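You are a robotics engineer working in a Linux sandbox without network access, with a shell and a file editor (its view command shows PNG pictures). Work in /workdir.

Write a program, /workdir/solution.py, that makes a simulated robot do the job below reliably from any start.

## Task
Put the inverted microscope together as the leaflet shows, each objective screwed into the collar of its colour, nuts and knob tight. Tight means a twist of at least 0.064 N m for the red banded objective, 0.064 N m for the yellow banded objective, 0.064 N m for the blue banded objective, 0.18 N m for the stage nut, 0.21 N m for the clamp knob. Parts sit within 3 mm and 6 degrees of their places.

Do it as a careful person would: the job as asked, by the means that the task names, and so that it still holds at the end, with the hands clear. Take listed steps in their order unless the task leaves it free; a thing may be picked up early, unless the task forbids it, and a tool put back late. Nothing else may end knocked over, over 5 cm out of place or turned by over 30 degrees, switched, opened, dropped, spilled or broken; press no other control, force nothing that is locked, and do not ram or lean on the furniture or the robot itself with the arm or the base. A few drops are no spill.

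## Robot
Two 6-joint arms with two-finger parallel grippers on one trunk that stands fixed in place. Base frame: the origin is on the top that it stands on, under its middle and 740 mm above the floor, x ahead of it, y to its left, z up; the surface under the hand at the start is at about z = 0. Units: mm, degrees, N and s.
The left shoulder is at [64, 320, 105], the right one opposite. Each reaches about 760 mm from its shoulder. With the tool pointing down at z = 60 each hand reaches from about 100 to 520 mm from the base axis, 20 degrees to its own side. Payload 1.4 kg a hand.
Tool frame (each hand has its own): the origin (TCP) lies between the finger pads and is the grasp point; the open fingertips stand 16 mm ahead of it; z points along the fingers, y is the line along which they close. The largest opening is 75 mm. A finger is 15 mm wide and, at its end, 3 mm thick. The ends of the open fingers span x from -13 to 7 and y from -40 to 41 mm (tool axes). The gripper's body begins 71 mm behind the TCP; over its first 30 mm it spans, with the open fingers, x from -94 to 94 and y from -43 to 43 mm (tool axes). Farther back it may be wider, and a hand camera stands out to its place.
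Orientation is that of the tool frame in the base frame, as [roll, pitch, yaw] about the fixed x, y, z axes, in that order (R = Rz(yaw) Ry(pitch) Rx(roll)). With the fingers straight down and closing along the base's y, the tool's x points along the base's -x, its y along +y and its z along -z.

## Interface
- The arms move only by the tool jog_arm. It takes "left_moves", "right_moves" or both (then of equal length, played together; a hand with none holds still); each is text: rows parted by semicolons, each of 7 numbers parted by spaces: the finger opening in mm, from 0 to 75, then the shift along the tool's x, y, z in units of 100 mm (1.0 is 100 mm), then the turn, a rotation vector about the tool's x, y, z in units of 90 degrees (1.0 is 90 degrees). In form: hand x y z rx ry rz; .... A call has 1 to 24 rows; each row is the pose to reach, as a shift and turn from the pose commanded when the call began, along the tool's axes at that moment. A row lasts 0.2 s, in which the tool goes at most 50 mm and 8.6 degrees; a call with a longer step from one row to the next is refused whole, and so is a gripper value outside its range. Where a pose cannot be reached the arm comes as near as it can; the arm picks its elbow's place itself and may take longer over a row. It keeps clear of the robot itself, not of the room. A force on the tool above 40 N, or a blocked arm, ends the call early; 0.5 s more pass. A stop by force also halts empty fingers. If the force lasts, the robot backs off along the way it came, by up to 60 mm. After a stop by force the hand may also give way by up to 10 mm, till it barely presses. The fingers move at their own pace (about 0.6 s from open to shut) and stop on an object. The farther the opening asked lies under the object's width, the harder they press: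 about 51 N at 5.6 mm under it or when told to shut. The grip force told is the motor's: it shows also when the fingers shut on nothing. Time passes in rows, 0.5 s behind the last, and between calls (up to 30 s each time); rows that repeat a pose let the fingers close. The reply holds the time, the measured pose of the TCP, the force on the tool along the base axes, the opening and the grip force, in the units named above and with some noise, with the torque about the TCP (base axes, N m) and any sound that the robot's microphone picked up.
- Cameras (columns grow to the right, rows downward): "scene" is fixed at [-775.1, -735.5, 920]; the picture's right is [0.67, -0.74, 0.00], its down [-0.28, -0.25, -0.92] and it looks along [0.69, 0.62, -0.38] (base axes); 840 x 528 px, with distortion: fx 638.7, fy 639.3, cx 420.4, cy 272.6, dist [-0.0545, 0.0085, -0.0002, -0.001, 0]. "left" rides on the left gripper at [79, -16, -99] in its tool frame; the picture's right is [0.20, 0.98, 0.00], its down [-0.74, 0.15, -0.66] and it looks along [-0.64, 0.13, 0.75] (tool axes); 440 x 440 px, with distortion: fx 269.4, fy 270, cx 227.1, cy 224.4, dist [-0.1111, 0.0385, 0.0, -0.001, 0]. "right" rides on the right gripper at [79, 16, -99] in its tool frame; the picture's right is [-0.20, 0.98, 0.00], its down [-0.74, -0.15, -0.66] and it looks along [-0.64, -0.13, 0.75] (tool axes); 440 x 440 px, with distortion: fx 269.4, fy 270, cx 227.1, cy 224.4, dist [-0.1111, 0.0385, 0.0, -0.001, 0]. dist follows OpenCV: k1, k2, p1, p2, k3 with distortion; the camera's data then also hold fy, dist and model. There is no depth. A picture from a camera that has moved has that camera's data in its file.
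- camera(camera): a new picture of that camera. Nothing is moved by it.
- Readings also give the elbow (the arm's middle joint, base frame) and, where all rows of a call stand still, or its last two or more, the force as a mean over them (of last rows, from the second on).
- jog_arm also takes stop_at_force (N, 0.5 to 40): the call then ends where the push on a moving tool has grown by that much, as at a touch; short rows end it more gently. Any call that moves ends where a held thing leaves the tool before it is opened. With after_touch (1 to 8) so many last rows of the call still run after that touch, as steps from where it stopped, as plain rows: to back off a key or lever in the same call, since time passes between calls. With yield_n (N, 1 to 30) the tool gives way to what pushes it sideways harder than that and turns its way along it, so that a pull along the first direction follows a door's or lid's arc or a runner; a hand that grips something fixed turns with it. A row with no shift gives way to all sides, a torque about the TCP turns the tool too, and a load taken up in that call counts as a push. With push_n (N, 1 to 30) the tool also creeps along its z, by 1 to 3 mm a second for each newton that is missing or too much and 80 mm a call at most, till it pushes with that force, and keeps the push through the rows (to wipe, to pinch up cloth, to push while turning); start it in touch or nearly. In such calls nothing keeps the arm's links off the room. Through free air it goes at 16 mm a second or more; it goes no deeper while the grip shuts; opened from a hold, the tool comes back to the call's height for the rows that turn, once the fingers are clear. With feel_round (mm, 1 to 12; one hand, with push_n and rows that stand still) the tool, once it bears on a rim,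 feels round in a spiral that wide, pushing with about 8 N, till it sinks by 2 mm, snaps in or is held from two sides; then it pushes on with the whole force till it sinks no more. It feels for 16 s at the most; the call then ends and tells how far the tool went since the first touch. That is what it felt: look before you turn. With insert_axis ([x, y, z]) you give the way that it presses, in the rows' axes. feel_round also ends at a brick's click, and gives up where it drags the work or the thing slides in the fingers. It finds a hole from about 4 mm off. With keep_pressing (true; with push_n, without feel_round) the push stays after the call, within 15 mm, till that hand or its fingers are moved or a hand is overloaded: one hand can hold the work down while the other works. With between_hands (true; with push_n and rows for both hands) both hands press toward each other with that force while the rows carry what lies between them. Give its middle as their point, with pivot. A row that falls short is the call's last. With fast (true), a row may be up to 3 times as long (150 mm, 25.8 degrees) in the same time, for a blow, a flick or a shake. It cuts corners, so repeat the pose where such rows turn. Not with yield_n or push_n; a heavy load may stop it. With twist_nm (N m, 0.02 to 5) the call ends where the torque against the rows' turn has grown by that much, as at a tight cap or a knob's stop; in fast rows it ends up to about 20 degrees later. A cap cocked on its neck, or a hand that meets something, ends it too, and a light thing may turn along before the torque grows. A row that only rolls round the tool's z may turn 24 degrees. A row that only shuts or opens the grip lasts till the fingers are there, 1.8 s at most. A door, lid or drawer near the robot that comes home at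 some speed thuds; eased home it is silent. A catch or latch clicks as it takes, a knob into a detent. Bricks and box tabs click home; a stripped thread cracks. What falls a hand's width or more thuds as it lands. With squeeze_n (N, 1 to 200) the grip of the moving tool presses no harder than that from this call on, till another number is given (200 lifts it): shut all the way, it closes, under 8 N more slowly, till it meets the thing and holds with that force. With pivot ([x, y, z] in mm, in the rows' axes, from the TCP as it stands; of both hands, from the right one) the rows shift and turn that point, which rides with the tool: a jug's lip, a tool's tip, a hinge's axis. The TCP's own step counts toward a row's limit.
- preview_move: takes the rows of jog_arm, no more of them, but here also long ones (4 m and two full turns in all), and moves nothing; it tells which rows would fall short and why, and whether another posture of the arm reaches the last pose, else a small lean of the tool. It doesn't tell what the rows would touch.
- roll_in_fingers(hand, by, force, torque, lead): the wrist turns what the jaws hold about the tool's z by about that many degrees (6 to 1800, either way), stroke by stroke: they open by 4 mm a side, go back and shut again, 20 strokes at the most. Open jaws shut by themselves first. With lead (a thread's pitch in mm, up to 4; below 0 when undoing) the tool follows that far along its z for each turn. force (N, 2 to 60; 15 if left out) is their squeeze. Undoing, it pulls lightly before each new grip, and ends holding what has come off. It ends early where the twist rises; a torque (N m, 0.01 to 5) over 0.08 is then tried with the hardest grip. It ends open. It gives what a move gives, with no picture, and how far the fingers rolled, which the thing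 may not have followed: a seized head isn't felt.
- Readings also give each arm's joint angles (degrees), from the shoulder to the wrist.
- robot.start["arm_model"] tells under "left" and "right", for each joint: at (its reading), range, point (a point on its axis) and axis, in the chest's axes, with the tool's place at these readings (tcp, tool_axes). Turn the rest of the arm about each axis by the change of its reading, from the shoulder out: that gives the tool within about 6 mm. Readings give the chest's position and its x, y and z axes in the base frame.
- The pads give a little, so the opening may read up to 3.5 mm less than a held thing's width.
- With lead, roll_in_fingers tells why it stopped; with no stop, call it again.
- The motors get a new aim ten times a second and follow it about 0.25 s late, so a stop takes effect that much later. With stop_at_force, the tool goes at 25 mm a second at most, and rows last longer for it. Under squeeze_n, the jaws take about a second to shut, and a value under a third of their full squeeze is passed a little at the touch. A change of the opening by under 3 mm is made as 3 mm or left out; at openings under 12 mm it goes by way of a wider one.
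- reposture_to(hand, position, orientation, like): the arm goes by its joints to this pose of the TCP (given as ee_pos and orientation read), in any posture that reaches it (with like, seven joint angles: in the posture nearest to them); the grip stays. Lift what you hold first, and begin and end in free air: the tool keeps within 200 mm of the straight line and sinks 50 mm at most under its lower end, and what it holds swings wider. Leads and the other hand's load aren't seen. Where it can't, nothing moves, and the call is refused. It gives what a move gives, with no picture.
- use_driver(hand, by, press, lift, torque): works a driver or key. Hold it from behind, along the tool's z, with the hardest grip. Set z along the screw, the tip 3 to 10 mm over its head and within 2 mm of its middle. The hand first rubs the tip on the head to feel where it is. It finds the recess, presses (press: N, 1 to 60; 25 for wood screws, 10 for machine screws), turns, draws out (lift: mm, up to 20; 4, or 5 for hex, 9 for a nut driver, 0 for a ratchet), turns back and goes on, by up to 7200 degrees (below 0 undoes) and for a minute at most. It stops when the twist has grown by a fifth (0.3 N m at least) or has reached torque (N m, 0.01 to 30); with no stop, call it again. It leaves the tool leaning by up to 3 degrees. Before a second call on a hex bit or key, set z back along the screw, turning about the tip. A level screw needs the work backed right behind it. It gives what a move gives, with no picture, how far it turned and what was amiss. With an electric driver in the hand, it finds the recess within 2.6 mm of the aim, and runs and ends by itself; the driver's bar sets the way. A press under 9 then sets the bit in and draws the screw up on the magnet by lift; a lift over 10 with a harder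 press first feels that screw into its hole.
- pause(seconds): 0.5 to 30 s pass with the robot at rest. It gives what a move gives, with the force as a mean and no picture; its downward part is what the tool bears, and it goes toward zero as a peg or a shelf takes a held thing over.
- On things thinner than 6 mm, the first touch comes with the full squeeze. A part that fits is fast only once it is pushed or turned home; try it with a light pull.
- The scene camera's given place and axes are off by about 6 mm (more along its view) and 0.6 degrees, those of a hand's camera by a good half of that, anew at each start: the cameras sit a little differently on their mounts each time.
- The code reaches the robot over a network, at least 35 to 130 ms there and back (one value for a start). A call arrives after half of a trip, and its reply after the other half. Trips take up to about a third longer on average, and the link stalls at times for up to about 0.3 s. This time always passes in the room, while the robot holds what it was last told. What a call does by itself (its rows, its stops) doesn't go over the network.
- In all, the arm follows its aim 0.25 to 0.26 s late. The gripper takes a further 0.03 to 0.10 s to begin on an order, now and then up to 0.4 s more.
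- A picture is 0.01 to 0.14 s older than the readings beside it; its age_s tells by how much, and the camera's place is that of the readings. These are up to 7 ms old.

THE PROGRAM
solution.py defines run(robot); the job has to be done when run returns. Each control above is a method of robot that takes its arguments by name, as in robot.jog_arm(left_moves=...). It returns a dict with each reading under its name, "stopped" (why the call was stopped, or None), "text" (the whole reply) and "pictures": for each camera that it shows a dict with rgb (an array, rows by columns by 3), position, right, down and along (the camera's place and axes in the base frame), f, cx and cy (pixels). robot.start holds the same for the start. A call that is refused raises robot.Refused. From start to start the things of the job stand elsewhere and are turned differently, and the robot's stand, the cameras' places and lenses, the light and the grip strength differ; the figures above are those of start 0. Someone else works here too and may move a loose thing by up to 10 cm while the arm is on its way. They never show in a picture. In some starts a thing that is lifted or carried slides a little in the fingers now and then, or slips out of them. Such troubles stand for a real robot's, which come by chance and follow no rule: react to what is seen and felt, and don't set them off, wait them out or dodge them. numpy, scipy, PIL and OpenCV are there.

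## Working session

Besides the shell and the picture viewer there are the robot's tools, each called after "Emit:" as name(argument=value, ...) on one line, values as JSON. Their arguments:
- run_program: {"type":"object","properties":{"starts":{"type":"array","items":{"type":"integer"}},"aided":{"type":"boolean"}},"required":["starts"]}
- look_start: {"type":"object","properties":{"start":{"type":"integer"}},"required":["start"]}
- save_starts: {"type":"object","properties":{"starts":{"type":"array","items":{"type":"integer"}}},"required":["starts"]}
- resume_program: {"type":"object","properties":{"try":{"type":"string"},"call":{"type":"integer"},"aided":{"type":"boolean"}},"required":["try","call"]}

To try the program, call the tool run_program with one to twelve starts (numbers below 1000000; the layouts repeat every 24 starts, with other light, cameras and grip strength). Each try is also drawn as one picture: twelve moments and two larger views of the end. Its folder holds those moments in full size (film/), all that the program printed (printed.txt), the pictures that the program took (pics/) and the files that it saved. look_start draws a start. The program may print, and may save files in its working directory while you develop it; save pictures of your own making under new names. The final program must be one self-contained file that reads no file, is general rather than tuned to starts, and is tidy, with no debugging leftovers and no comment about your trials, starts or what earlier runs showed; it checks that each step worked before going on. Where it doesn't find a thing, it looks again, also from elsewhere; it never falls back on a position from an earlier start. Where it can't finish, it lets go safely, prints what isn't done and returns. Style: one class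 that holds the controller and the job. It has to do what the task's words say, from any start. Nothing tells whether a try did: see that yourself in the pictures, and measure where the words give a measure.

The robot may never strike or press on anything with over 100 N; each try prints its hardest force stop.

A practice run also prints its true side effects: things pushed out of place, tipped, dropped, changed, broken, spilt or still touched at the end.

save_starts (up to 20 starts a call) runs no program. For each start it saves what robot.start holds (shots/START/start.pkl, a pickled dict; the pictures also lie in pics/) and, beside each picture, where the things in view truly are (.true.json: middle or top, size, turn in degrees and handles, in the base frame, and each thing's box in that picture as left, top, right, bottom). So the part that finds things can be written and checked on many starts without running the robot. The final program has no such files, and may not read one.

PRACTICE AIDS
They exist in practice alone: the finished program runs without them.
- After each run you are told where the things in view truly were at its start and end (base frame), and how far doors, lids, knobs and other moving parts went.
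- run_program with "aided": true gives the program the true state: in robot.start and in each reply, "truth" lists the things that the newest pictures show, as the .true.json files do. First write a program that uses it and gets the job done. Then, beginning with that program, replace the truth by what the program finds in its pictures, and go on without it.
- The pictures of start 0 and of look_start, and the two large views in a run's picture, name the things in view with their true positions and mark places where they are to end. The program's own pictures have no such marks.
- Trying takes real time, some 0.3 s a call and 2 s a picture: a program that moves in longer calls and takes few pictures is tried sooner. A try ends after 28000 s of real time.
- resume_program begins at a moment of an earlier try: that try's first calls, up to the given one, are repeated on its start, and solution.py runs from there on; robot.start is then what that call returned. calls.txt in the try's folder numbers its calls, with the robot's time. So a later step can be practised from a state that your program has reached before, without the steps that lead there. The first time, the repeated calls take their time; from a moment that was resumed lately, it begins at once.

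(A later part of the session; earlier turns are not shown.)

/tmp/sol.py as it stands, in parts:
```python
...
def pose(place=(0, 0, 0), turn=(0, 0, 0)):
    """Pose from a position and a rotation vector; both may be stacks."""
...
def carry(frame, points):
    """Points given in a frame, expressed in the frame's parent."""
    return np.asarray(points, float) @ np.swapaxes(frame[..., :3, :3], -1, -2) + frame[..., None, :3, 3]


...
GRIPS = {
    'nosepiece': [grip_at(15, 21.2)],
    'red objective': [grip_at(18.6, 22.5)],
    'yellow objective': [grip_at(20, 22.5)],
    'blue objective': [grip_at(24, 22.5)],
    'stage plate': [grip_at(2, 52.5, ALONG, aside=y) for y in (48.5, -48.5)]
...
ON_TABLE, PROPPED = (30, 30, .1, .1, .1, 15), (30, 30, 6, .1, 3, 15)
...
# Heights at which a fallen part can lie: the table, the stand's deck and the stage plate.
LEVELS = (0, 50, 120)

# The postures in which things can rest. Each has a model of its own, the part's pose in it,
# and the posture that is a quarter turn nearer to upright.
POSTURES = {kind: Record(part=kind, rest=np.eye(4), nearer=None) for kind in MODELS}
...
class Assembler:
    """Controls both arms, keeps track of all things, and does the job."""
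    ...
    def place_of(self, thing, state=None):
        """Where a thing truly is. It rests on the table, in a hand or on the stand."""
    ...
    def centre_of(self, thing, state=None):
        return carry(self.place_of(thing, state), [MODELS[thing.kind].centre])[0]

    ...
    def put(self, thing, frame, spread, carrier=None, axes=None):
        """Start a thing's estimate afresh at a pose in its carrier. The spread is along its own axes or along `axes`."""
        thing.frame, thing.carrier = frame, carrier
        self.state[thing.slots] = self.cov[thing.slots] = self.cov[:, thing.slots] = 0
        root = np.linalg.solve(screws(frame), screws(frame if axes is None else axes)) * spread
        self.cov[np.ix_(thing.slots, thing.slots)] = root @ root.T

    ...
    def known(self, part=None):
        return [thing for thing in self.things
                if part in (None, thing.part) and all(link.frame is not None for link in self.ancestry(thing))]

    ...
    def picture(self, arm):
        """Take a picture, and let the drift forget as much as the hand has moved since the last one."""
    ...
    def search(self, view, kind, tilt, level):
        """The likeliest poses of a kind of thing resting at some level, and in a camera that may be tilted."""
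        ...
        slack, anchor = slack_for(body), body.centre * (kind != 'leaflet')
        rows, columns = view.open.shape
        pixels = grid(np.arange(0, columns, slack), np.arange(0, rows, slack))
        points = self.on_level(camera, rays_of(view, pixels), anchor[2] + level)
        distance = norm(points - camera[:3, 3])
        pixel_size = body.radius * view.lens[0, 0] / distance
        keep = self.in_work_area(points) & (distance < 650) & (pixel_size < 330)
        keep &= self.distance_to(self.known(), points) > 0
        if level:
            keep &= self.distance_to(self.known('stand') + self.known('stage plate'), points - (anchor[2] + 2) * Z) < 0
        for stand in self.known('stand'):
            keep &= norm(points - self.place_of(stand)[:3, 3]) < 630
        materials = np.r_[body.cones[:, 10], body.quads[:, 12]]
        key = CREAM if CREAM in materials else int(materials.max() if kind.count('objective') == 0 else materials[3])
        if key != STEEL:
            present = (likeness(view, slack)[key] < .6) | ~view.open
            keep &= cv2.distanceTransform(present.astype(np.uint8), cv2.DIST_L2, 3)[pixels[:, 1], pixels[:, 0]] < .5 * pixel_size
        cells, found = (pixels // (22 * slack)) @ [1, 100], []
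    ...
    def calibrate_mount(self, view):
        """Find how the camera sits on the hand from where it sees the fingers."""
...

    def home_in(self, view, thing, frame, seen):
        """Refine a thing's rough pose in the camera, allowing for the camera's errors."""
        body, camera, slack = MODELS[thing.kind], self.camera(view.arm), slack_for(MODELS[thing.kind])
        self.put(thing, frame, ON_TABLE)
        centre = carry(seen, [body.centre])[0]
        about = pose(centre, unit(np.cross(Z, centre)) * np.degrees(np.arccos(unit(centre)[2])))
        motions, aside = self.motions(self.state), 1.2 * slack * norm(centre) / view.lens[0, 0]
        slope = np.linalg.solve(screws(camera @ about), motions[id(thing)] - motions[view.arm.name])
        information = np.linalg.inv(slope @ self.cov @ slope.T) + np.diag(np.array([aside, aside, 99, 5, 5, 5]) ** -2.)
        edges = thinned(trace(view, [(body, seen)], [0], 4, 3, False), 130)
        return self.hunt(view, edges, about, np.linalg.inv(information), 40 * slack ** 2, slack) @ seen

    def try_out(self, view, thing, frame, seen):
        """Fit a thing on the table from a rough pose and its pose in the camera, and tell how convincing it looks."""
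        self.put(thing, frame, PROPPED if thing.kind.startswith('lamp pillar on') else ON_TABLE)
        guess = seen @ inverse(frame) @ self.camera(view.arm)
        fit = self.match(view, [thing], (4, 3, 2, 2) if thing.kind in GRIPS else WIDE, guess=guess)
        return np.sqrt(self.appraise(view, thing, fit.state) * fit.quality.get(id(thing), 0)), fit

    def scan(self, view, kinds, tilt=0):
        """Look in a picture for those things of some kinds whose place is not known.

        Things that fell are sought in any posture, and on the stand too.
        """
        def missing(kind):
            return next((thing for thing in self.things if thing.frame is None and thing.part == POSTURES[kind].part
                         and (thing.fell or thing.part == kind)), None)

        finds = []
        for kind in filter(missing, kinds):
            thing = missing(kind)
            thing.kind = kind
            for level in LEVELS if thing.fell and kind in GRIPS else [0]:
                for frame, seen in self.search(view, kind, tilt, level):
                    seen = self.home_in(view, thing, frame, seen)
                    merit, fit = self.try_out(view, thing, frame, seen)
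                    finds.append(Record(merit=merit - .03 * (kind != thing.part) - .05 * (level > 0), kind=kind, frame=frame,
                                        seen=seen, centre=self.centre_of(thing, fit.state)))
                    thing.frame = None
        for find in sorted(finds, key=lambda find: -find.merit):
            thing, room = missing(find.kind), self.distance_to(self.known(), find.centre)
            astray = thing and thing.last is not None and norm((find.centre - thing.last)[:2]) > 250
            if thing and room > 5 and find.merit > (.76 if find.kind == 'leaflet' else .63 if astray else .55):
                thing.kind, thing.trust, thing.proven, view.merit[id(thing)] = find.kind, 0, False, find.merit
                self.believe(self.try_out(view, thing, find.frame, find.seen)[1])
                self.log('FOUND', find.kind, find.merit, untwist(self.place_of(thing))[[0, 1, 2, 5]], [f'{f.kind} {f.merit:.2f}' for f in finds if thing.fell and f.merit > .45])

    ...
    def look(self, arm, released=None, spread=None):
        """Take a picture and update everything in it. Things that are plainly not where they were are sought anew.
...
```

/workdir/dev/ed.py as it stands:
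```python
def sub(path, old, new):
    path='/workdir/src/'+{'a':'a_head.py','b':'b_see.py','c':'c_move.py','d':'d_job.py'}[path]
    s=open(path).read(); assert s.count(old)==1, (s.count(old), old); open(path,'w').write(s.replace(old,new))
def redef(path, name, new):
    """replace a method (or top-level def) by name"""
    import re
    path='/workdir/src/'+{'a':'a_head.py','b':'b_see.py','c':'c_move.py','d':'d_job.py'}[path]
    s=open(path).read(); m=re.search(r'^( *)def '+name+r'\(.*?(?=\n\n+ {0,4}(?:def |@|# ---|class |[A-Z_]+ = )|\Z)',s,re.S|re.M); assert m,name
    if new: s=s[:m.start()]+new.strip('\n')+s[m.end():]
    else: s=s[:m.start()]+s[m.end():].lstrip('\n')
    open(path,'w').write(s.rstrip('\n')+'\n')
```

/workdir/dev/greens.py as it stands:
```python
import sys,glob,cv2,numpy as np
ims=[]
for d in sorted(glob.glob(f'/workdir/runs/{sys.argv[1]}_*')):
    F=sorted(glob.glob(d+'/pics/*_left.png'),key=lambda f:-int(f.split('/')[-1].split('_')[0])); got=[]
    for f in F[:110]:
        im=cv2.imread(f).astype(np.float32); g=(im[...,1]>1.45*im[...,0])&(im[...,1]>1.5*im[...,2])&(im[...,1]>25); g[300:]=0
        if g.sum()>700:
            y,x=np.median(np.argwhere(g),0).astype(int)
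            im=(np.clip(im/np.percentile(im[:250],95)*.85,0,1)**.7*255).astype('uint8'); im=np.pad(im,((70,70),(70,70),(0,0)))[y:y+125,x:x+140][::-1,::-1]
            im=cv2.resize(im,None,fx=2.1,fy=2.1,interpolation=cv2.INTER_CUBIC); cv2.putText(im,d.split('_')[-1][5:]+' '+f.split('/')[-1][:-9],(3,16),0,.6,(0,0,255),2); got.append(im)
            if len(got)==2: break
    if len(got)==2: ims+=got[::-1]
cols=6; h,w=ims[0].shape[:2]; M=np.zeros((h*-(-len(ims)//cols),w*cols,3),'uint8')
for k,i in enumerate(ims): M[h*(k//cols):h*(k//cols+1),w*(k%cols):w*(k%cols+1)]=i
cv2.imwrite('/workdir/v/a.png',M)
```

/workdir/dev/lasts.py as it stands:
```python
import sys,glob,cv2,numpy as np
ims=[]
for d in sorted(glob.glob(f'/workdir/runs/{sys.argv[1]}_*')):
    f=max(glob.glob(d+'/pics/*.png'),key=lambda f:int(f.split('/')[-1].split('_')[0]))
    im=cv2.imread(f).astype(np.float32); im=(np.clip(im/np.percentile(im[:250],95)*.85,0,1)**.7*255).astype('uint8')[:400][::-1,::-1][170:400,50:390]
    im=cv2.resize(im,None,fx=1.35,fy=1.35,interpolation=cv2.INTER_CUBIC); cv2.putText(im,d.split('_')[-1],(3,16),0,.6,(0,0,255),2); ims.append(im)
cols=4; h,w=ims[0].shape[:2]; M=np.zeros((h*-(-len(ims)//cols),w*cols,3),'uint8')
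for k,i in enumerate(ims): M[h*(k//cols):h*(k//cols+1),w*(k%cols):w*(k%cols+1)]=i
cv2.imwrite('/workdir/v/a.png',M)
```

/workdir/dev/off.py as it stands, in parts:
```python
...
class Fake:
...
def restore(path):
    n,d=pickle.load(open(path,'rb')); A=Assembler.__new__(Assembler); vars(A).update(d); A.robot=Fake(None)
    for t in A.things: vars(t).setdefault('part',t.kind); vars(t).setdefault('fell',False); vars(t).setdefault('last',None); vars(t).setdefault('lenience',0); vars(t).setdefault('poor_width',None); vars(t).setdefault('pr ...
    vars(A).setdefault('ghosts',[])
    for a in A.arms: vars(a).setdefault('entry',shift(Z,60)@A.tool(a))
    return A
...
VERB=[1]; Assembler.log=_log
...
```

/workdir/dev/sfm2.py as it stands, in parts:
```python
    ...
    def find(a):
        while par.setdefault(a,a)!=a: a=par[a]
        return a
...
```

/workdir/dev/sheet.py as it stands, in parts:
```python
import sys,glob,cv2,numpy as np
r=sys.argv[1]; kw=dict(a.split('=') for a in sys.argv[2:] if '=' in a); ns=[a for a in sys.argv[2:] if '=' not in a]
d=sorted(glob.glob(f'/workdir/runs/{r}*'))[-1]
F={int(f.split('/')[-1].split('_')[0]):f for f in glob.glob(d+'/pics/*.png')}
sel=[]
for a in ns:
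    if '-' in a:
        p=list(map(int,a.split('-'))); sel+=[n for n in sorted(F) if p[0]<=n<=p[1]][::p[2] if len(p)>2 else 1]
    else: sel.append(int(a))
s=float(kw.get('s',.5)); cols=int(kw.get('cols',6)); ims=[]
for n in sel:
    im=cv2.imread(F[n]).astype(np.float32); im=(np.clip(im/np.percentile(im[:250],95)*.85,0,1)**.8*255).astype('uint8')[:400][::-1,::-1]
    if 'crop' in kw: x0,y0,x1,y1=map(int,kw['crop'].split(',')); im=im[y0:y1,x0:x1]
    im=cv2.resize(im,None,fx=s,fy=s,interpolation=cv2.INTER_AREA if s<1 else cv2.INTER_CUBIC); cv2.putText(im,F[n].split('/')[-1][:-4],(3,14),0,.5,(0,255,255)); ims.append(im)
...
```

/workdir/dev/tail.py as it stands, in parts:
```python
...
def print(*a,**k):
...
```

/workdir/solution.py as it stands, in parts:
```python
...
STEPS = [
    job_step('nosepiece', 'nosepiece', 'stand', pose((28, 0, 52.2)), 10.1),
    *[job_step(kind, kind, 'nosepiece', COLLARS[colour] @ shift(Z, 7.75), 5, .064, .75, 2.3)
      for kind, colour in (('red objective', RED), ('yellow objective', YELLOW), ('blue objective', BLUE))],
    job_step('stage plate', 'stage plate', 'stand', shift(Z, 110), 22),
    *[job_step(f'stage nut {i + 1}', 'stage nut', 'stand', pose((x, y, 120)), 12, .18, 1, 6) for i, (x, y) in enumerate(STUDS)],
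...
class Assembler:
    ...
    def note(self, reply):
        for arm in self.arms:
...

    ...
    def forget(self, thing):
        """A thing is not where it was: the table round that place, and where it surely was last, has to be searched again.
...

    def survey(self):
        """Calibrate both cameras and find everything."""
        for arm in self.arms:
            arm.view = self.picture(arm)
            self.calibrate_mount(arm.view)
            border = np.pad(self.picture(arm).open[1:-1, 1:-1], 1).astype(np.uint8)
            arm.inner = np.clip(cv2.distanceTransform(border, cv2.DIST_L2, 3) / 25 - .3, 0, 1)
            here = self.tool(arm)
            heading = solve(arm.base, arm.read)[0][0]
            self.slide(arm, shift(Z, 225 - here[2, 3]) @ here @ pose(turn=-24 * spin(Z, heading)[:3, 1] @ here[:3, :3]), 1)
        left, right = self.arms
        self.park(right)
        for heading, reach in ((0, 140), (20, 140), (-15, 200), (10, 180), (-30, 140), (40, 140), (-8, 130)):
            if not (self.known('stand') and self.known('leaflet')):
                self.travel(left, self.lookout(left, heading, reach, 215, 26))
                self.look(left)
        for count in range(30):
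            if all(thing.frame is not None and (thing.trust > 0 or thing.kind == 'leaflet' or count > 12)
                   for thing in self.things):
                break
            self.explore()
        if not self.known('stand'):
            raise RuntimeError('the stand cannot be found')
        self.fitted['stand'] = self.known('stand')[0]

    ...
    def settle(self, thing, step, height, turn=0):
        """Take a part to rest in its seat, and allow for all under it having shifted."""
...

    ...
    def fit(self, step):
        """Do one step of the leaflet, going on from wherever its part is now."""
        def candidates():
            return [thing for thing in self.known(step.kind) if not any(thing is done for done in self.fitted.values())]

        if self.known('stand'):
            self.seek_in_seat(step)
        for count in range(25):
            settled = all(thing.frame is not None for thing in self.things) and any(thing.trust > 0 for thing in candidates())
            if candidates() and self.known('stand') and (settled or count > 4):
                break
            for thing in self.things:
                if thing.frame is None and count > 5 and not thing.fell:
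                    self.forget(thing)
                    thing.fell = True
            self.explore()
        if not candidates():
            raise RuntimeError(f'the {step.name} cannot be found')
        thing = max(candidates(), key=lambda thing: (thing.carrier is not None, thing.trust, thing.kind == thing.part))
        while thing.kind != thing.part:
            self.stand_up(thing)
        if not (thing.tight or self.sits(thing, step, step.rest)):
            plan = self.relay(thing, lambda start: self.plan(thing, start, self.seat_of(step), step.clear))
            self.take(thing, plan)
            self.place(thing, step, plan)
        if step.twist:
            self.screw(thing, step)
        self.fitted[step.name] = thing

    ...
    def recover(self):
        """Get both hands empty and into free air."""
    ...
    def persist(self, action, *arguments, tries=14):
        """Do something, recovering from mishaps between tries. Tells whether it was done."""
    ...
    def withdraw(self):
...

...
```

```bash
cd /workdir; grep -h "real time" runs/05[01]_*/printed.txt | awk '{printf "%d ", $3/60}'; echo; cp -r src src_059; cd dev; python3 - <<'E'
from ed import *
sub('b','''LEVELS = (0, 50, 120)
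''','''LEVELS = (0, 50, 120)
# Broad parts can fall aslant onto a small one: how high their middle then lies, and the spread of that pose.
PROP_HEIGHT, ASLANT = 10, {'nosepiece': (30, 30, 4, 11, 11, 15), 'stage plate': (30, 30, 4, 6, 6, 15)}
''')
sub('b','''        if level:
            keep &=''','''        if level > PROP_HEIGHT:
            keep &=''')
sub('b','''    def home_in(self, view, thing, frame, seen):''','''    def home_in(self, view, thing, frame, seen, aslant=False):''')
sub('b','''        self.put(thing, frame, ON_TABLE)
        centre = carry(seen''','''        spread = ASLANT[thing.kind] if aslant else ON_TABLE
        self.put(thing, frame, spread)
        centre = carry(seen''')
sub('b','''        information = np.linalg.inv(slope @ self.cov @ slope.T) + np.diag(np.array([aside, aside, 99, 5, 5, 5]) ** -2.)
''','''        rough = np.array([aside, aside, 99] + [max(5, spread[3])] * 3)
        information = np.linalg.inv(slope @ self.cov @ slope.T) + np.diag(rough ** -2.)
''')
sub('b','''np.linalg.inv(information), 40 * slack ** 2, slack) @ seen''','''np.linalg.inv(information), (160 if aslant else 40) * slack ** 2, slack) @ seen''')
sub('b','''    def try_out(self, view, thing, frame, seen):''','''    def try_out(self, view, thing, frame, seen, aslant=False):''')
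sub('b','''        self.put(thing, frame, PROPPED if thing.kind.startswith('lamp pillar on') else ON_TABLE)
''','''        self.put(thing, frame, ASLANT[thing.kind] if aslant else PROPPED if thing.kind.startswith('lamp pillar on') else ON_TABLE)
''')
sub('b','''        Things that fell are sought in any posture, and on the stand too.''','''        Things that fell are sought in any posture and on the stand too, broad ones also propped up.''')
sub('b','''            for level in LEVELS if thing.fell and kind in GRIPS else [0]:
                for frame, seen in self.search(view, kind, tilt, level):
                    seen = self.home_in(view, thing, frame, seen)
                    merit, fit = self.try_out(view, thing, frame, seen)
''','''            for level in LEVELS + (PROP_HEIGHT,) * (kind in ASLANT) if thing.fell and kind in GRIPS else [0]:
                aslant = level == PROP_HEIGHT
                for frame, seen in self.search(view, kind, tilt, level):
                    seen = self.home_in(view, thing, frame, seen, aslant)
                    merit, fit = self.try_out(view, thing, frame, seen, aslant)
''')
sub('b','''seen=seen, centre=self.centre_of(thing, fit.state)))''','''seen=seen, aslant=aslant, centre=self.centre_of(thing, fit.state)))''')
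sub('b','''self.try_out(view, thing, find.frame, find.seen)[1])''','''self.try_out(view, thing, find.frame, find.seen, find.aslant)[1])''')
E
cat > qp.py <<'E'
from off import *
s=sys.argv[1]; d=f'/workdir/runs/059_start{s}/pics'; t0=time.time()
def load(n):
    j=json.load(open(f'{d}/{n:03d}_left.json')); j['rgb']=cv2.imread(f'{d}/{n:03d}_left.png')[:,:,::-1]; return {'pictures':{'left':j}}
N=sorted(int(f.split('/')[-1].split('_')[0]) for f in glob.glob(d+'/*_left.png')); VERB[0]=0
if not os.path.exists(f'/tmp/qp{s}.pkl'):
    A=Assembler(Fake(pickle.load(open(f'/workdir/shots/{s}/start.pkl','rb')))); arm=A.arms[0]
    arm.view=A.picture(arm); A.calibrate_mount(arm.view)
    border=np.pad(A.picture(arm).open[1:-1,1:-1],1).astype(np.uint8); arm.inner=np.clip(cv2.distanceTransform(border,cv2.DIST_L2,3)/25-.3,0,1)
    for n in [n for n in N if n>8][:8]:
        A.robot.next=load(n); A.look(arm)
        if time.time()-t0>28: break
    arm.view.maps={}; pickle.dump((0,{k:v for k,v in vars(A).items() if k!='robot'}),open(f'/tmp/qp{s}.pkl','wb')); print(n,len(A.known()),'known',time.time()-t0,flush=True)
A=restore(f'/tmp/qp{s}.pkl'); arm=A.arms[0]; kind={'121':'nosepiece','122':'stage plate'}[s]
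A.things=[t for t in A.things if t.part==kind or t.frame is not None and t.part not in ('red objective','stage nut','nosepiece') and not (s=='122' and 'objective' in t.part)]; A.searching=True
T=[t for t in A.things if t.part==kind][0]; T.fell=True
seq={'121':[(30,75,1),(77,0,1),(80,0,0),(82,0,0),(96,0,0),(99,0,0),(96,0,1)],'122':[(243,68.5,1),(257,0,1),(272,0,0),(278,68.5,0),(284,68.5,0),(288,68.5,0),(300,68.5,0),(284,68.5,1)]}[s]
for n,gap,fresh in seq:
    if n not in N: continue
    if fresh: T.frame=None; T.last=None
    arm.gap=gap; A.robot.next=load(n); v=A.look(arm)
    print(s,n,'fresh' if fresh else '     ',round(v.merit.get(id(T),-1),2),T.frame is not None and (A.centre_of(T),np.degrees(A.place_of(T)[:2,2])),round(time.time()-t0),flush=True)
E
export OMP_NUM_THREADS=1 OPENBLAS_NUM_THREADS=1; timeout 80 python3 qp.py 121 > /tmp/o1 2>&1 & sleep 1.5; timeout 80 python3 qp.py 122 > /tmp/o2 2>&1; wait; cat /tmp/o1 /tmp/o2
```

```text
58 59 54 60 66 59 58 55 65 61 61 61 56 48 58 57 55 58 75 62 57 78 58 54 
30 21 known 29.18769335746765
121 30 fresh 0.78 (array([150.77, 536.73,  12.52]), array([-0.06, -0.02])) 34
121 77 fresh 0.73 (array([254.99, 510.16,  25.29]), array([-16.9 ,   5.22])) 41
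121 80       0.67 (array([254.64, 510.36,  25.07]), array([-16.95,   5.12])) 42
121 82       0.68 (array([254.54, 510.52,  25.09]), array([-17.02,   5.1 ])) 42
121 96       0.8 (array([254.5 , 510.52,  25.12]), array([-16.93,   5.08])) 43
121 99       0.73 (array([254.42, 510.49,  25.1 ]), array([-16.98,   5.09])) 44
121 96 fresh 0.75 (array([254.4 , 510.35,  25.17]), array([-16.6 ,   4.89])) 50
20 16 known 28.096396684646606
122 243 fresh 0.75 (array([200.93,   2.28,   5.02]), array([-0.04, -0.02])) 34
122 257 fresh 0.73 (array([257.26,  26.72,  12.88]), array([-5.72,  0.64])) 41
122 272       0.77 (array([256.89,  26.48,  13.1 ]), array([-5.62,  0.62])) 43
122 284       0.79 (array([256.92,  26.52,  13.21]), array([-5.53,  0.7 ])) 44
122 288       0.75 (array([257.19,  25.77,  12.95]), array([-5.62,  0.67])) 46
122 300       0.75 (array([257.12,  25.51,  12.67]), array([-5.71,  0.74])) 47
122 284 fresh 0.73 (array([257.02,  25.86,  12.86]), array([-5.55,  0.84])) 52
```

```bash
cd /workdir; python3 dev/final.py; python3 -c "import solution"; diff dev/solution_059.py solution.py | grep '^>' ; grep "real time" runs/0[34]*/printed.txt | grep -v "runs/04[045]" | sed 's/printed.txt://' | tail -16; for r in 040 044 045; do grep -h "real time" runs/${r}_*/printed.txt | awk '{printf "%d/%d ", $3/60, $5/60}'; echo; done; for d in runs/04[6-9]_*; do echo $d $(tail -1 $d/calls.txt); done
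```

```text
1993 lines; longest 130 ; open(): False
> # Broad parts can fall aslant onto a small one: how high their middle then lies, and the spread of that pose.
> PROP_HEIGHT, ASLANT = 10, {'nosepiece': (30, 30, 4, 11, 11, 15), 'stage plate': (30, 30, 4, 6, 6, 15)}
>         if level > PROP_HEIGHT:
>     def home_in(self, view, thing, frame, seen, aslant=False):
>         spread = ASLANT[thing.kind] if aslant else ON_TABLE
>         self.put(thing, frame, spread)
>         rough = np.array([aside, aside, 99] + [max(5, spread[3])] * 3)
>         information = np.linalg.inv(slope @ self.cov @ slope.T) + np.diag(rough ** -2.)
>         return self.hunt(view, edges, about, np.linalg.inv(information), (160 if aslant else 40) * slack ** 2, slack) @ seen
>     def try_out(self, view, thing, frame, seen, aslant=False):
>         self.put(thing, frame, ASLANT[thing.kind] if aslant else PROPPED if thing.kind.startswith('lamp pillar on') else ON_TABLE)
>         Things that fell are sought in any posture and on the stand too, broad ones also propped up.
>             for level in LEVELS + (PROP_HEIGHT,) * (kind in ASLANT) if thing.fell and kind in GRIPS else [0]:
>                 aslant = level == PROP_HEIGHT
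>                     seen = self.home_in(view, thing, frame, seen, aslant)
>                     merit, fit = self.try_out(view, thing, frame, seen, aslant)
>                                         seen=seen, aslant=aslant, centre=self.centre_of(thing, fit.state)))
>                 self.believe(self.try_out(view, thing, find.frame, find.seen, find.aslant)[1])
runs/035_start19/real time 3835 cpu 223
runs/035_start3/real time 673 cpu 86
runs/035_start4/real time 5198 cpu 330
runs/035_start5/real time 3843 cpu 233
runs/036_start3/real time 432 cpu 45
runs/037_start4/real time 1563 cpu 96
runs/038_start16/real time 1658 cpu 107
runs/039_start15/real time 1541 cpu 85
runs/042_start31/real time 18 cpu 7
runs/043_start31/real time 315 cpu 34
runs/046_start22/real time 3231 cpu 222
runs/046_start51/real time 3414 cpu 245
runs/046_start54/real time 2981 cpu 427
runs/047_start22/real time 848 cpu 160
runs/048_start22/real time 0 cpu 0
runs/049_start22/real time 677 cpu 103
40/3 37/3 43/4 41/3 31/4 51/5 38/11 42/3 38/6 46/4 98/50 39/3 
58/3 60/4 59/4 63/4 61/4 59/3 60/4 54/3 62/4 28/6 62/4 56/4 

runs/046_start22 873 1757.3 s jog_arm
runs/046_start51 864 1813.0 s jog_arm
runs/046_start54 713 1693.6 s jog_arm
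runs/047_start22 656 1465.1 s camera
runs/048_start22 3 2.9 s jog_arm
runs/049_start22 597 1400.8 s camera
```

```bash
cd /workdir; cp solution.py dev/solution_060.py; cp /tmp/qp121.pkl /tmp/qp122.pkl dev/; for s in 121 122; do grep -m1 -B2 pause runs/059_start$s/calls.txt; done
cat > dev/tail2.py <<'E'


import pickle, time
class Late(Exception): pass
class Guard:
    def __init__(s, robot, limit): s.r, s.Refused, s.end = robot, robot.Refused, time.time() + limit
    def __getattr__(s, name):
        if time.time() > s.end: raise Late
        return getattr(s.r, name)
def prepare(s):
    A = Assembler.__new__(Assembler); vars(A).update(pickle.load(open(f'/workdir/dev/qp{s}.pkl', 'rb'))[1])
    left, right = A.arms
    start = pickle.load(open(f'/workdir/shots/{s}/start.pkl', 'rb')); A.robot = Record(camera=lambda camera: start)
    right.view = A.picture(right); A.calibrate_mount(right.view)
    border = np.pad(A.picture(right).open[1:-1, 1:-1], 1).astype(np.uint8)
    right.inner = np.clip(cv2.distanceTransform(border, cv2.DIST_L2, 3) / 25 - .3, 0, 1)
    left.opening = left.opened = 0.; right.parked = A.searching = True
    A.fitted['stand'] = A.known('stand')[0]
    first = 0 if s == '121' else 4
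    of = lambda kind: next(t for t in A.things if t.part == kind)
    for step in STEPS[:first]:
        t = of(step.kind); A.settle(t, step, 0, -2 * (step.kind == 'nosepiece')); t.trust = 2; A.fitted[step.name] = t
    t = of(STEPS[first].kind); t.proven = True; A.forget(t); t.fell = True
    return A, first
def run(robot):
    t0 = time.time(); s = '121' if robot.start['t'] < 400 else '122'
    A, first = prepare(s); A.robot = Guard(robot, 720); A.note(robot.start)
    try:
        A.recover()
        for step in STEPS[first:first + 2]:
            print(step.name, A.persist(A.fit, step), round(time.time() - t0), 's real')
        A.withdraw()
    except Late: print('test time limit reached')
E
cat dev/solution_060.py dev/tail2.py > solution.py; timeout 60 python3 -c "
import solution
for s in ('121','122'): A,f=solution.prepare(s); print(s,[t.part for t in A.things if t.frame is None])"
```

```text
54 150.3 s camera
55 154.7 s jog_arm
56 156.2 s pause
211 505.1 s camera
212 508.3 s jog_arm
213 510.0 s pause
121 ['nosepiece']
122 ['stage plate', 'dish ring', 'culture dish']
```

Emit:
resume_program(try="059_start121", call=55)

```text
start 121: the program ran to its end; ended at 808 s after 276 calls; force stops 0; side effects: none; picture: runs/061_start121/film.png
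truly, at the start (base frame, mm): microscope stand middle [336.0, 305.0, 66.0], turned -79.0 degrees; nosepiece middle [139.0, 532.0, 13.0], turned -116.0 degrees; stage plate middle [223.0, 2.0, 5.0], turned -76.0 degrees; dish ring middle [330.0, 556.0, 9.0], turned -88.0 degrees; culture dish middle [313.0, -176.0, 7.0], turned -77.0 degrees; lamp pillar middle [368.0, -62.0, 91.0], turned -91.0 degrees; lamp arm middle [450.0, -73.0, 11.0], turned -84.0 degrees; condenser middle [445.0, 525.0, 24.0], turned -90.0 degrees; light filter middle [93.0, -78.0, 7.0], turned -92.0 degrees; lamp housing middle [447.0, 596.0, 25.0], turned -104.0 degrees; eyepiece middle [234.0, 592.0, 27.0], turned -98.0 degrees; eyecup middle [303.0, 633.0, 10.0], turned -117.0 degrees; eyepiece middle [535.0, 581.0, 27.0], turned -86.0 degrees; eyecup middle [386.0, 727.0, 10.0], turned -119.0 degrees; red banded objective middle [250.0, 499.0, 17.0], turned -114.0 degrees; yellow banded objective middle [150.0, 633.0, 20.0], turned -118.0 degrees
truly, at the end (base frame, mm): microscope stand middle [336.0, 305.0, 66.0], turned -79.0 degrees; nosepiece middle [342.0, 269.0, 65.0], turned -79.0 degrees; stage plate middle [223.0, 2.0, 5.0], turned -76.0 degrees; dish ring middle [330.0, 556.0, 9.0], turned -88.0 degrees; lamp pillar middle [368.0, -62.0, 91.0], turned -91.0 degrees; lamp arm middle [450.0, -73.0, 11.0], turned -84.0 degrees; condenser middle [445.0, 525.0, 24.0], turned -90.0 degrees; light filter middle [93.0, -78.0, 7.0], turned -92.0 degrees; lamp housing middle [447.0, 596.0, 25.0], turned -104.0 degrees; eyepiece middle [234.0, 592.0, 27.0], turned -98.0 degrees; eyecup middle [303.0, 633.0, 10.0], turned -117.0 degrees; eyepiece middle [535.0, 581.0, 27.0],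 turned -86.0 degrees; eyecup middle [386.0, 727.0, 10.0], turned -119.0 degrees; red banded objective middle [285.0, 492.0, 11.0], turned -99.0 degrees; yellow banded objective middle [150.0, 633.0, 20.0], turned -118.0 degrees; blue banded objective middle [195.0, 697.0, 23.0], turned -91.0 degrees
nosepiece True 91 s real
Trouble: the red objective cannot be found.
Trouble: the red objective cannot be found.
Trouble: the red objective cannot be found.
Trouble: the red objective cannot be found.
test time limit reached
```

```bash
cd /workdir/dev; ls ../runs/061_start121/pics/*.png | wc -l; python3 sheet.py 061_start121 0-140 s=.5 cols=8
```

```text
121
20 (600, 1760, 3)
```

View /workdir/v/a.png

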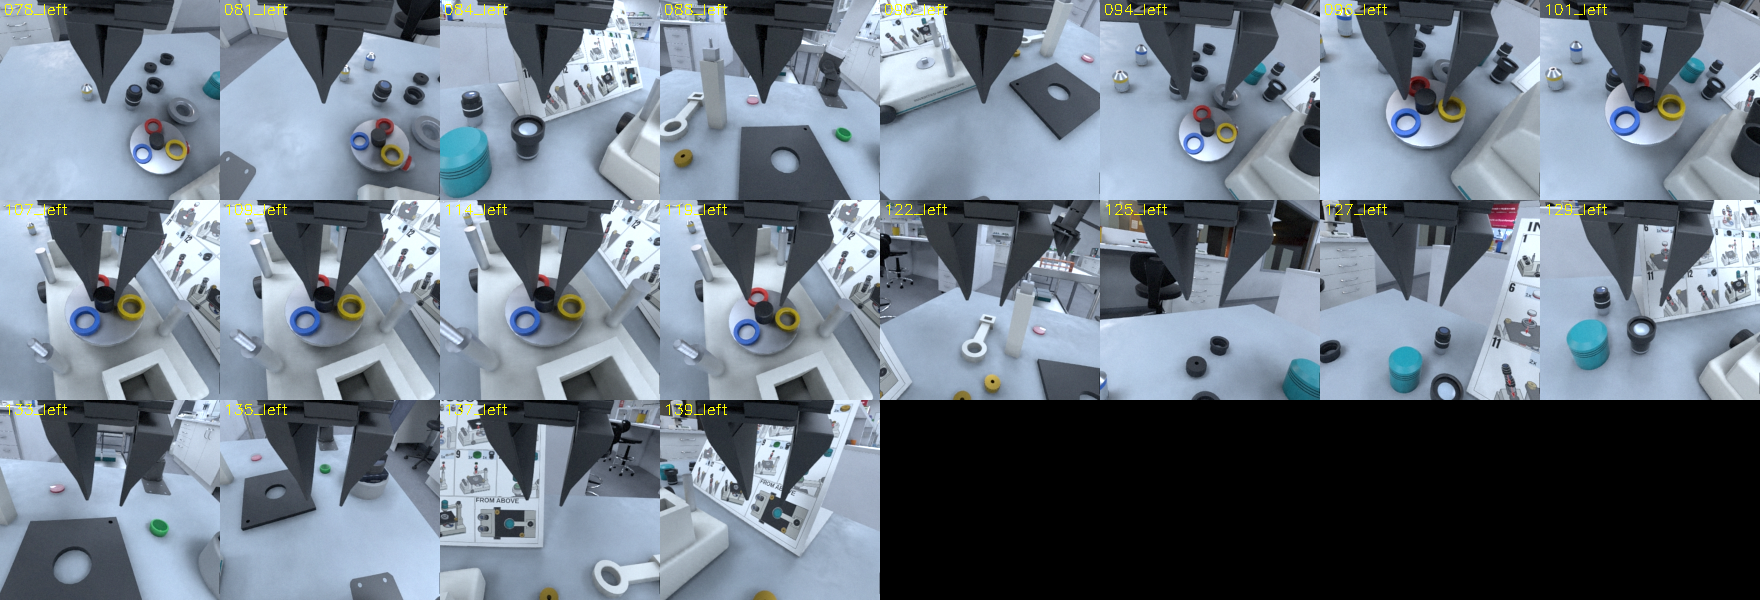

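```bash
cd /workdir/dev; L=$(python3 - <<'E'
import glob,json,numpy as np
o=[]
for f in sorted(glob.glob('/workdir/runs/061_start121/pics/*_left.json')):
    n=int(f.split('/')[-1].split('_')[0]); d=json.load(open(f)); p=np.array([d[k] for k in ('right','down','along')])@(np.array([292,497,11])-d['position'])
    if n>120 and p[2]>0 and abs(p[0]/p[2])<.8 and -.8<p[1]/p[2]<.4: o.append(n)
print(*o[:24])
E
); echo $L; python3 sheet.py 061_start121 $L s=.7 cols=6
```

```text
168 181 230
3 (280, 1848, 3)
```

View /workdir/v/a.png

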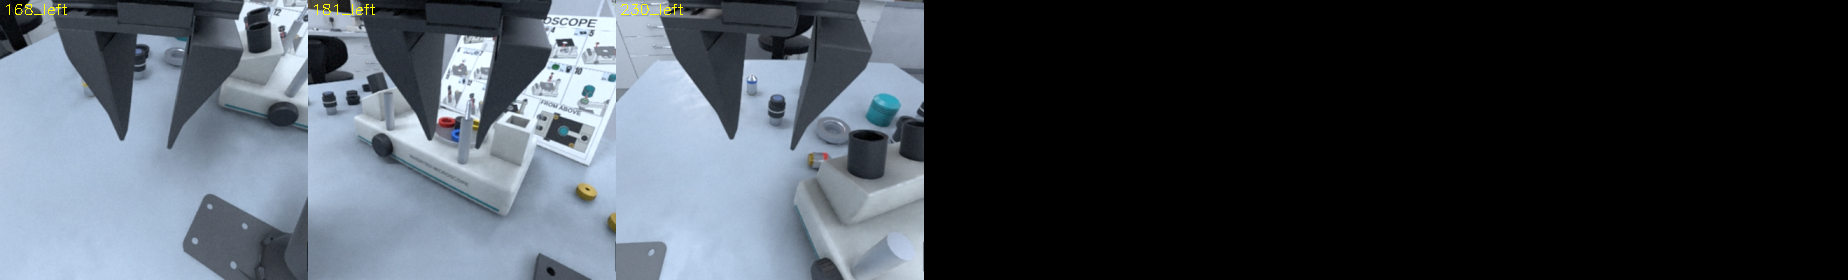

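```bash
cd /workdir/dev; python3 - <<'E'
from ed import *
sub('c','''    def survey(self):''','''    def restart_search(self):
        """Count the whole table as unsearched again, most of all where the missing things were last."""
        self.unseen[:] = .2
        for thing in self.things:
            if thing.frame is None:
                self.forget(thing)

    def survey(self):''')
sub('d','''        if not candidates():
            raise''','''        if not candidates():
            self.restart_search()
            raise''')
E
cd ..; python3 dev/final.py; cp solution.py dev/solution_062.py; diff dev/solution_060.py solution.py; sed -i "s/Guard(robot, 720)/Guard(robot, 660 if s == '121' else 400)/" dev/tail2.py; cat dev/solution_062.py dev/tail2.py > solution.py; python3 -c "import solution"
```

```text
2001 lines; longest 130 ; open(): False
1479a1480,1486
>     def restart_search(self):
>         """Count the whole table as unsearched again, most of all where the missing things were last."""
>         self.unseen[:] = .2
>         for thing in self.things:
>             if thing.frame is None:
>                 self.forget(thing)
> 
1914a1922
>             self.restart_search()
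```

Emit:
resume_program(try="059_start122", call=212)

```text
start 122: the program ran to its end; ended at 791 s after 114 calls; force stops 0; side effects: none; picture: runs/062_start122/film.png
truly, at the start (base frame, mm): microscope stand middle [308.0, 295.0, 66.0], turned -74.0 degrees; nosepiece middle [220.0, 548.0, 13.0], turned -81.0 degrees; stage plate middle [211.0, 1.0, 5.0], turned -75.0 degrees; dish ring middle [320.0, 509.0, 9.0], turned -87.0 degrees; culture dish middle [205.0, -155.0, 7.0], turned -83.0 degrees; lamp pillar middle [380.0, -172.0, 91.0], turned -114.0 degrees; lamp arm middle [457.0, -85.0, 11.0], turned -100.0 degrees; condenser middle [442.0, 538.0, 24.0], turned -110.0 degrees; light filter middle [341.0, -39.0, 7.0], turned -109.0 degrees; lamp housing middle [494.0, 618.0, 25.0], turned -119.0 degrees; eyepiece middle [322.0, 606.0, 27.0], turned -129.0 degrees; eyecup middle [424.0, 605.0, 10.0], turned -98.0 degrees; eyepiece middle [461.0, 693.0, 27.0], turned -99.0 degrees; eyecup middle [349.0, 680.0, 10.0], turned -115.0 degrees; red banded objective middle [273.0, 658.0, 17.0], turned -84.0 degrees; yellow banded objective middle [270.0, 699.0, 20.0], turned -100.0 degrees
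truly, at the end (base frame, mm): microscope stand middle [308.0, 295.0, 66.0], turned -74.0 degrees; nosepiece middle [318.0, 260.0, 65.0], turned -76.0 degrees; stage plate middle [310.0, 286.0, 115.0], turned -74.0 degrees; dish ring middle [320.0, 509.0, 9.0], turned -87.0 degrees; lamp pillar middle [380.0, -172.0, 91.0], turned -114.0 degrees; lamp arm middle [457.0, -86.0, 11.0], turned -100.0 degrees; condenser middle [442.0, 538.0, 24.0], turned -110.0 degrees; light filter middle [419.0, -85.0, 7.0], turned 156.0 degrees; lamp housing middle [494.0, 618.0, 25.0], turned -119.0 degrees; eyepiece middle [322.0, 606.0, 27.0], turned -129.0 degrees; eyecup middle [424.0, 605.0, 10.0], turned -98.0 degrees; eyepiece middle [461.0, 693.0, 27.0], turned -99.0 degrees; eyecup middle [349.0, 680.0, 10.0], turned -115.0 degrees; red banded objective middle [311.0, 287.0, 77.0], turned 154.0 degrees; yellow banded objective middle [345.0, 252.0, 80.0], turned 178.0 degrees; blue banded objective middle [297.0, 240.0, 83.0], turned -133.0 degrees
stage plate True 118 s real
The stage nut 1 is tight: the wrist reads 0.37 N m.
stage nut 1 True 387 s real
```

Emit:
resume_program(try="059_start121", call=55)

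```text
start 121: the program ran to its end; ended at 529 s after 166 calls; force stops 0; side effects: none; picture: runs/063_start121/film.png
truly, at the start (base frame, mm): microscope stand middle [336.0, 305.0, 66.0], turned -79.0 degrees; nosepiece middle [139.0, 532.0, 13.0], turned -116.0 degrees; stage plate middle [223.0, 2.0, 5.0], turned -76.0 degrees; dish ring middle [330.0, 556.0, 9.0], turned -88.0 degrees; culture dish middle [313.0, -176.0, 7.0], turned -77.0 degrees; lamp pillar middle [368.0, -62.0, 91.0], turned -91.0 degrees; lamp arm middle [450.0, -73.0, 11.0], turned -84.0 degrees; condenser middle [445.0, 525.0, 24.0], turned -90.0 degrees; light filter middle [93.0, -78.0, 7.0], turned -92.0 degrees; lamp housing middle [447.0, 596.0, 25.0], turned -104.0 degrees; eyepiece middle [234.0, 592.0, 27.0], turned -98.0 degrees; eyecup middle [303.0, 633.0, 10.0], turned -117.0 degrees; eyepiece middle [535.0, 581.0, 27.0], turned -86.0 degrees; eyecup middle [386.0, 727.0, 10.0], turned -119.0 degrees; red banded objective middle [250.0, 499.0, 17.0], turned -114.0 degrees; yellow banded objective middle [150.0, 633.0, 20.0], turned -118.0 degrees
truly, at the end (base frame, mm): microscope stand middle [336.0, 305.0, 66.0], turned -79.0 degrees; nosepiece middle [343.0, 269.0, 65.0], turned -81.0 degrees; stage plate middle [223.0, 2.0, 5.0], turned -76.0 degrees; dish ring middle [330.0, 556.0, 9.0], turned -88.0 degrees; lamp pillar middle [368.0, -62.0, 91.0], turned -91.0 degrees; lamp arm middle [450.0, -73.0, 11.0], turned -84.0 degrees; condenser middle [445.0, 525.0, 24.0], turned -90.0 degrees; light filter middle [93.0, -78.0, 7.0], turned -92.0 degrees; lamp housing middle [447.0, 596.0, 25.0], turned -104.0 degrees; eyepiece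 middle [234.0, 592.0, 27.0], turned -98.0 degrees; eyecup middle [303.0, 633.0, 10.0], turned -117.0 degrees; eyepiece middle [535.0, 581.0, 27.0], turned -86.0 degrees; eyecup middle [386.0, 727.0, 10.0], turned -119.0 degrees; red banded objective middle [338.0, 297.0, 77.0], turned -162.0 degrees; yellow banded objective middle [150.0, 633.0, 20.0], turned -118.0 degrees; blue banded objective middle [195.0, 697.0, 23.0], turned -91.0 degrees
nosepiece True 89 s real
The red objective is tight: the wrist reads 0.35 N m.
red objective True 429 s real
```

```bash
cd /workdir; cp dev/solution_062.py solution.py; python3 -c "import solution; print('imports')"; grep -nE "pickle|open\(|self\.log|^import|^from|^class " solution.py; tail -5 solution.py; cd dev; python3 lasts.py 059; cp ../v/a.png ../v/l.png; python3 greens.py 059; cp ../v/a.png ../v/g.png
```

```text
imports
8:from types import SimpleNamespace as Record
10:import cv2
11:import numpy as np
12:from scipy.sparse.csgraph import shortest_path
13:from scipy.spatial import cKDTree
14:from scipy.spatial.transform import Rotation
742:class Assembler:
        print('Not done: ' + ', '.join(undone) + '.' if undone else 'The microscope is put together.')


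def run(robot):
    Assembler(robot).assemble()
```

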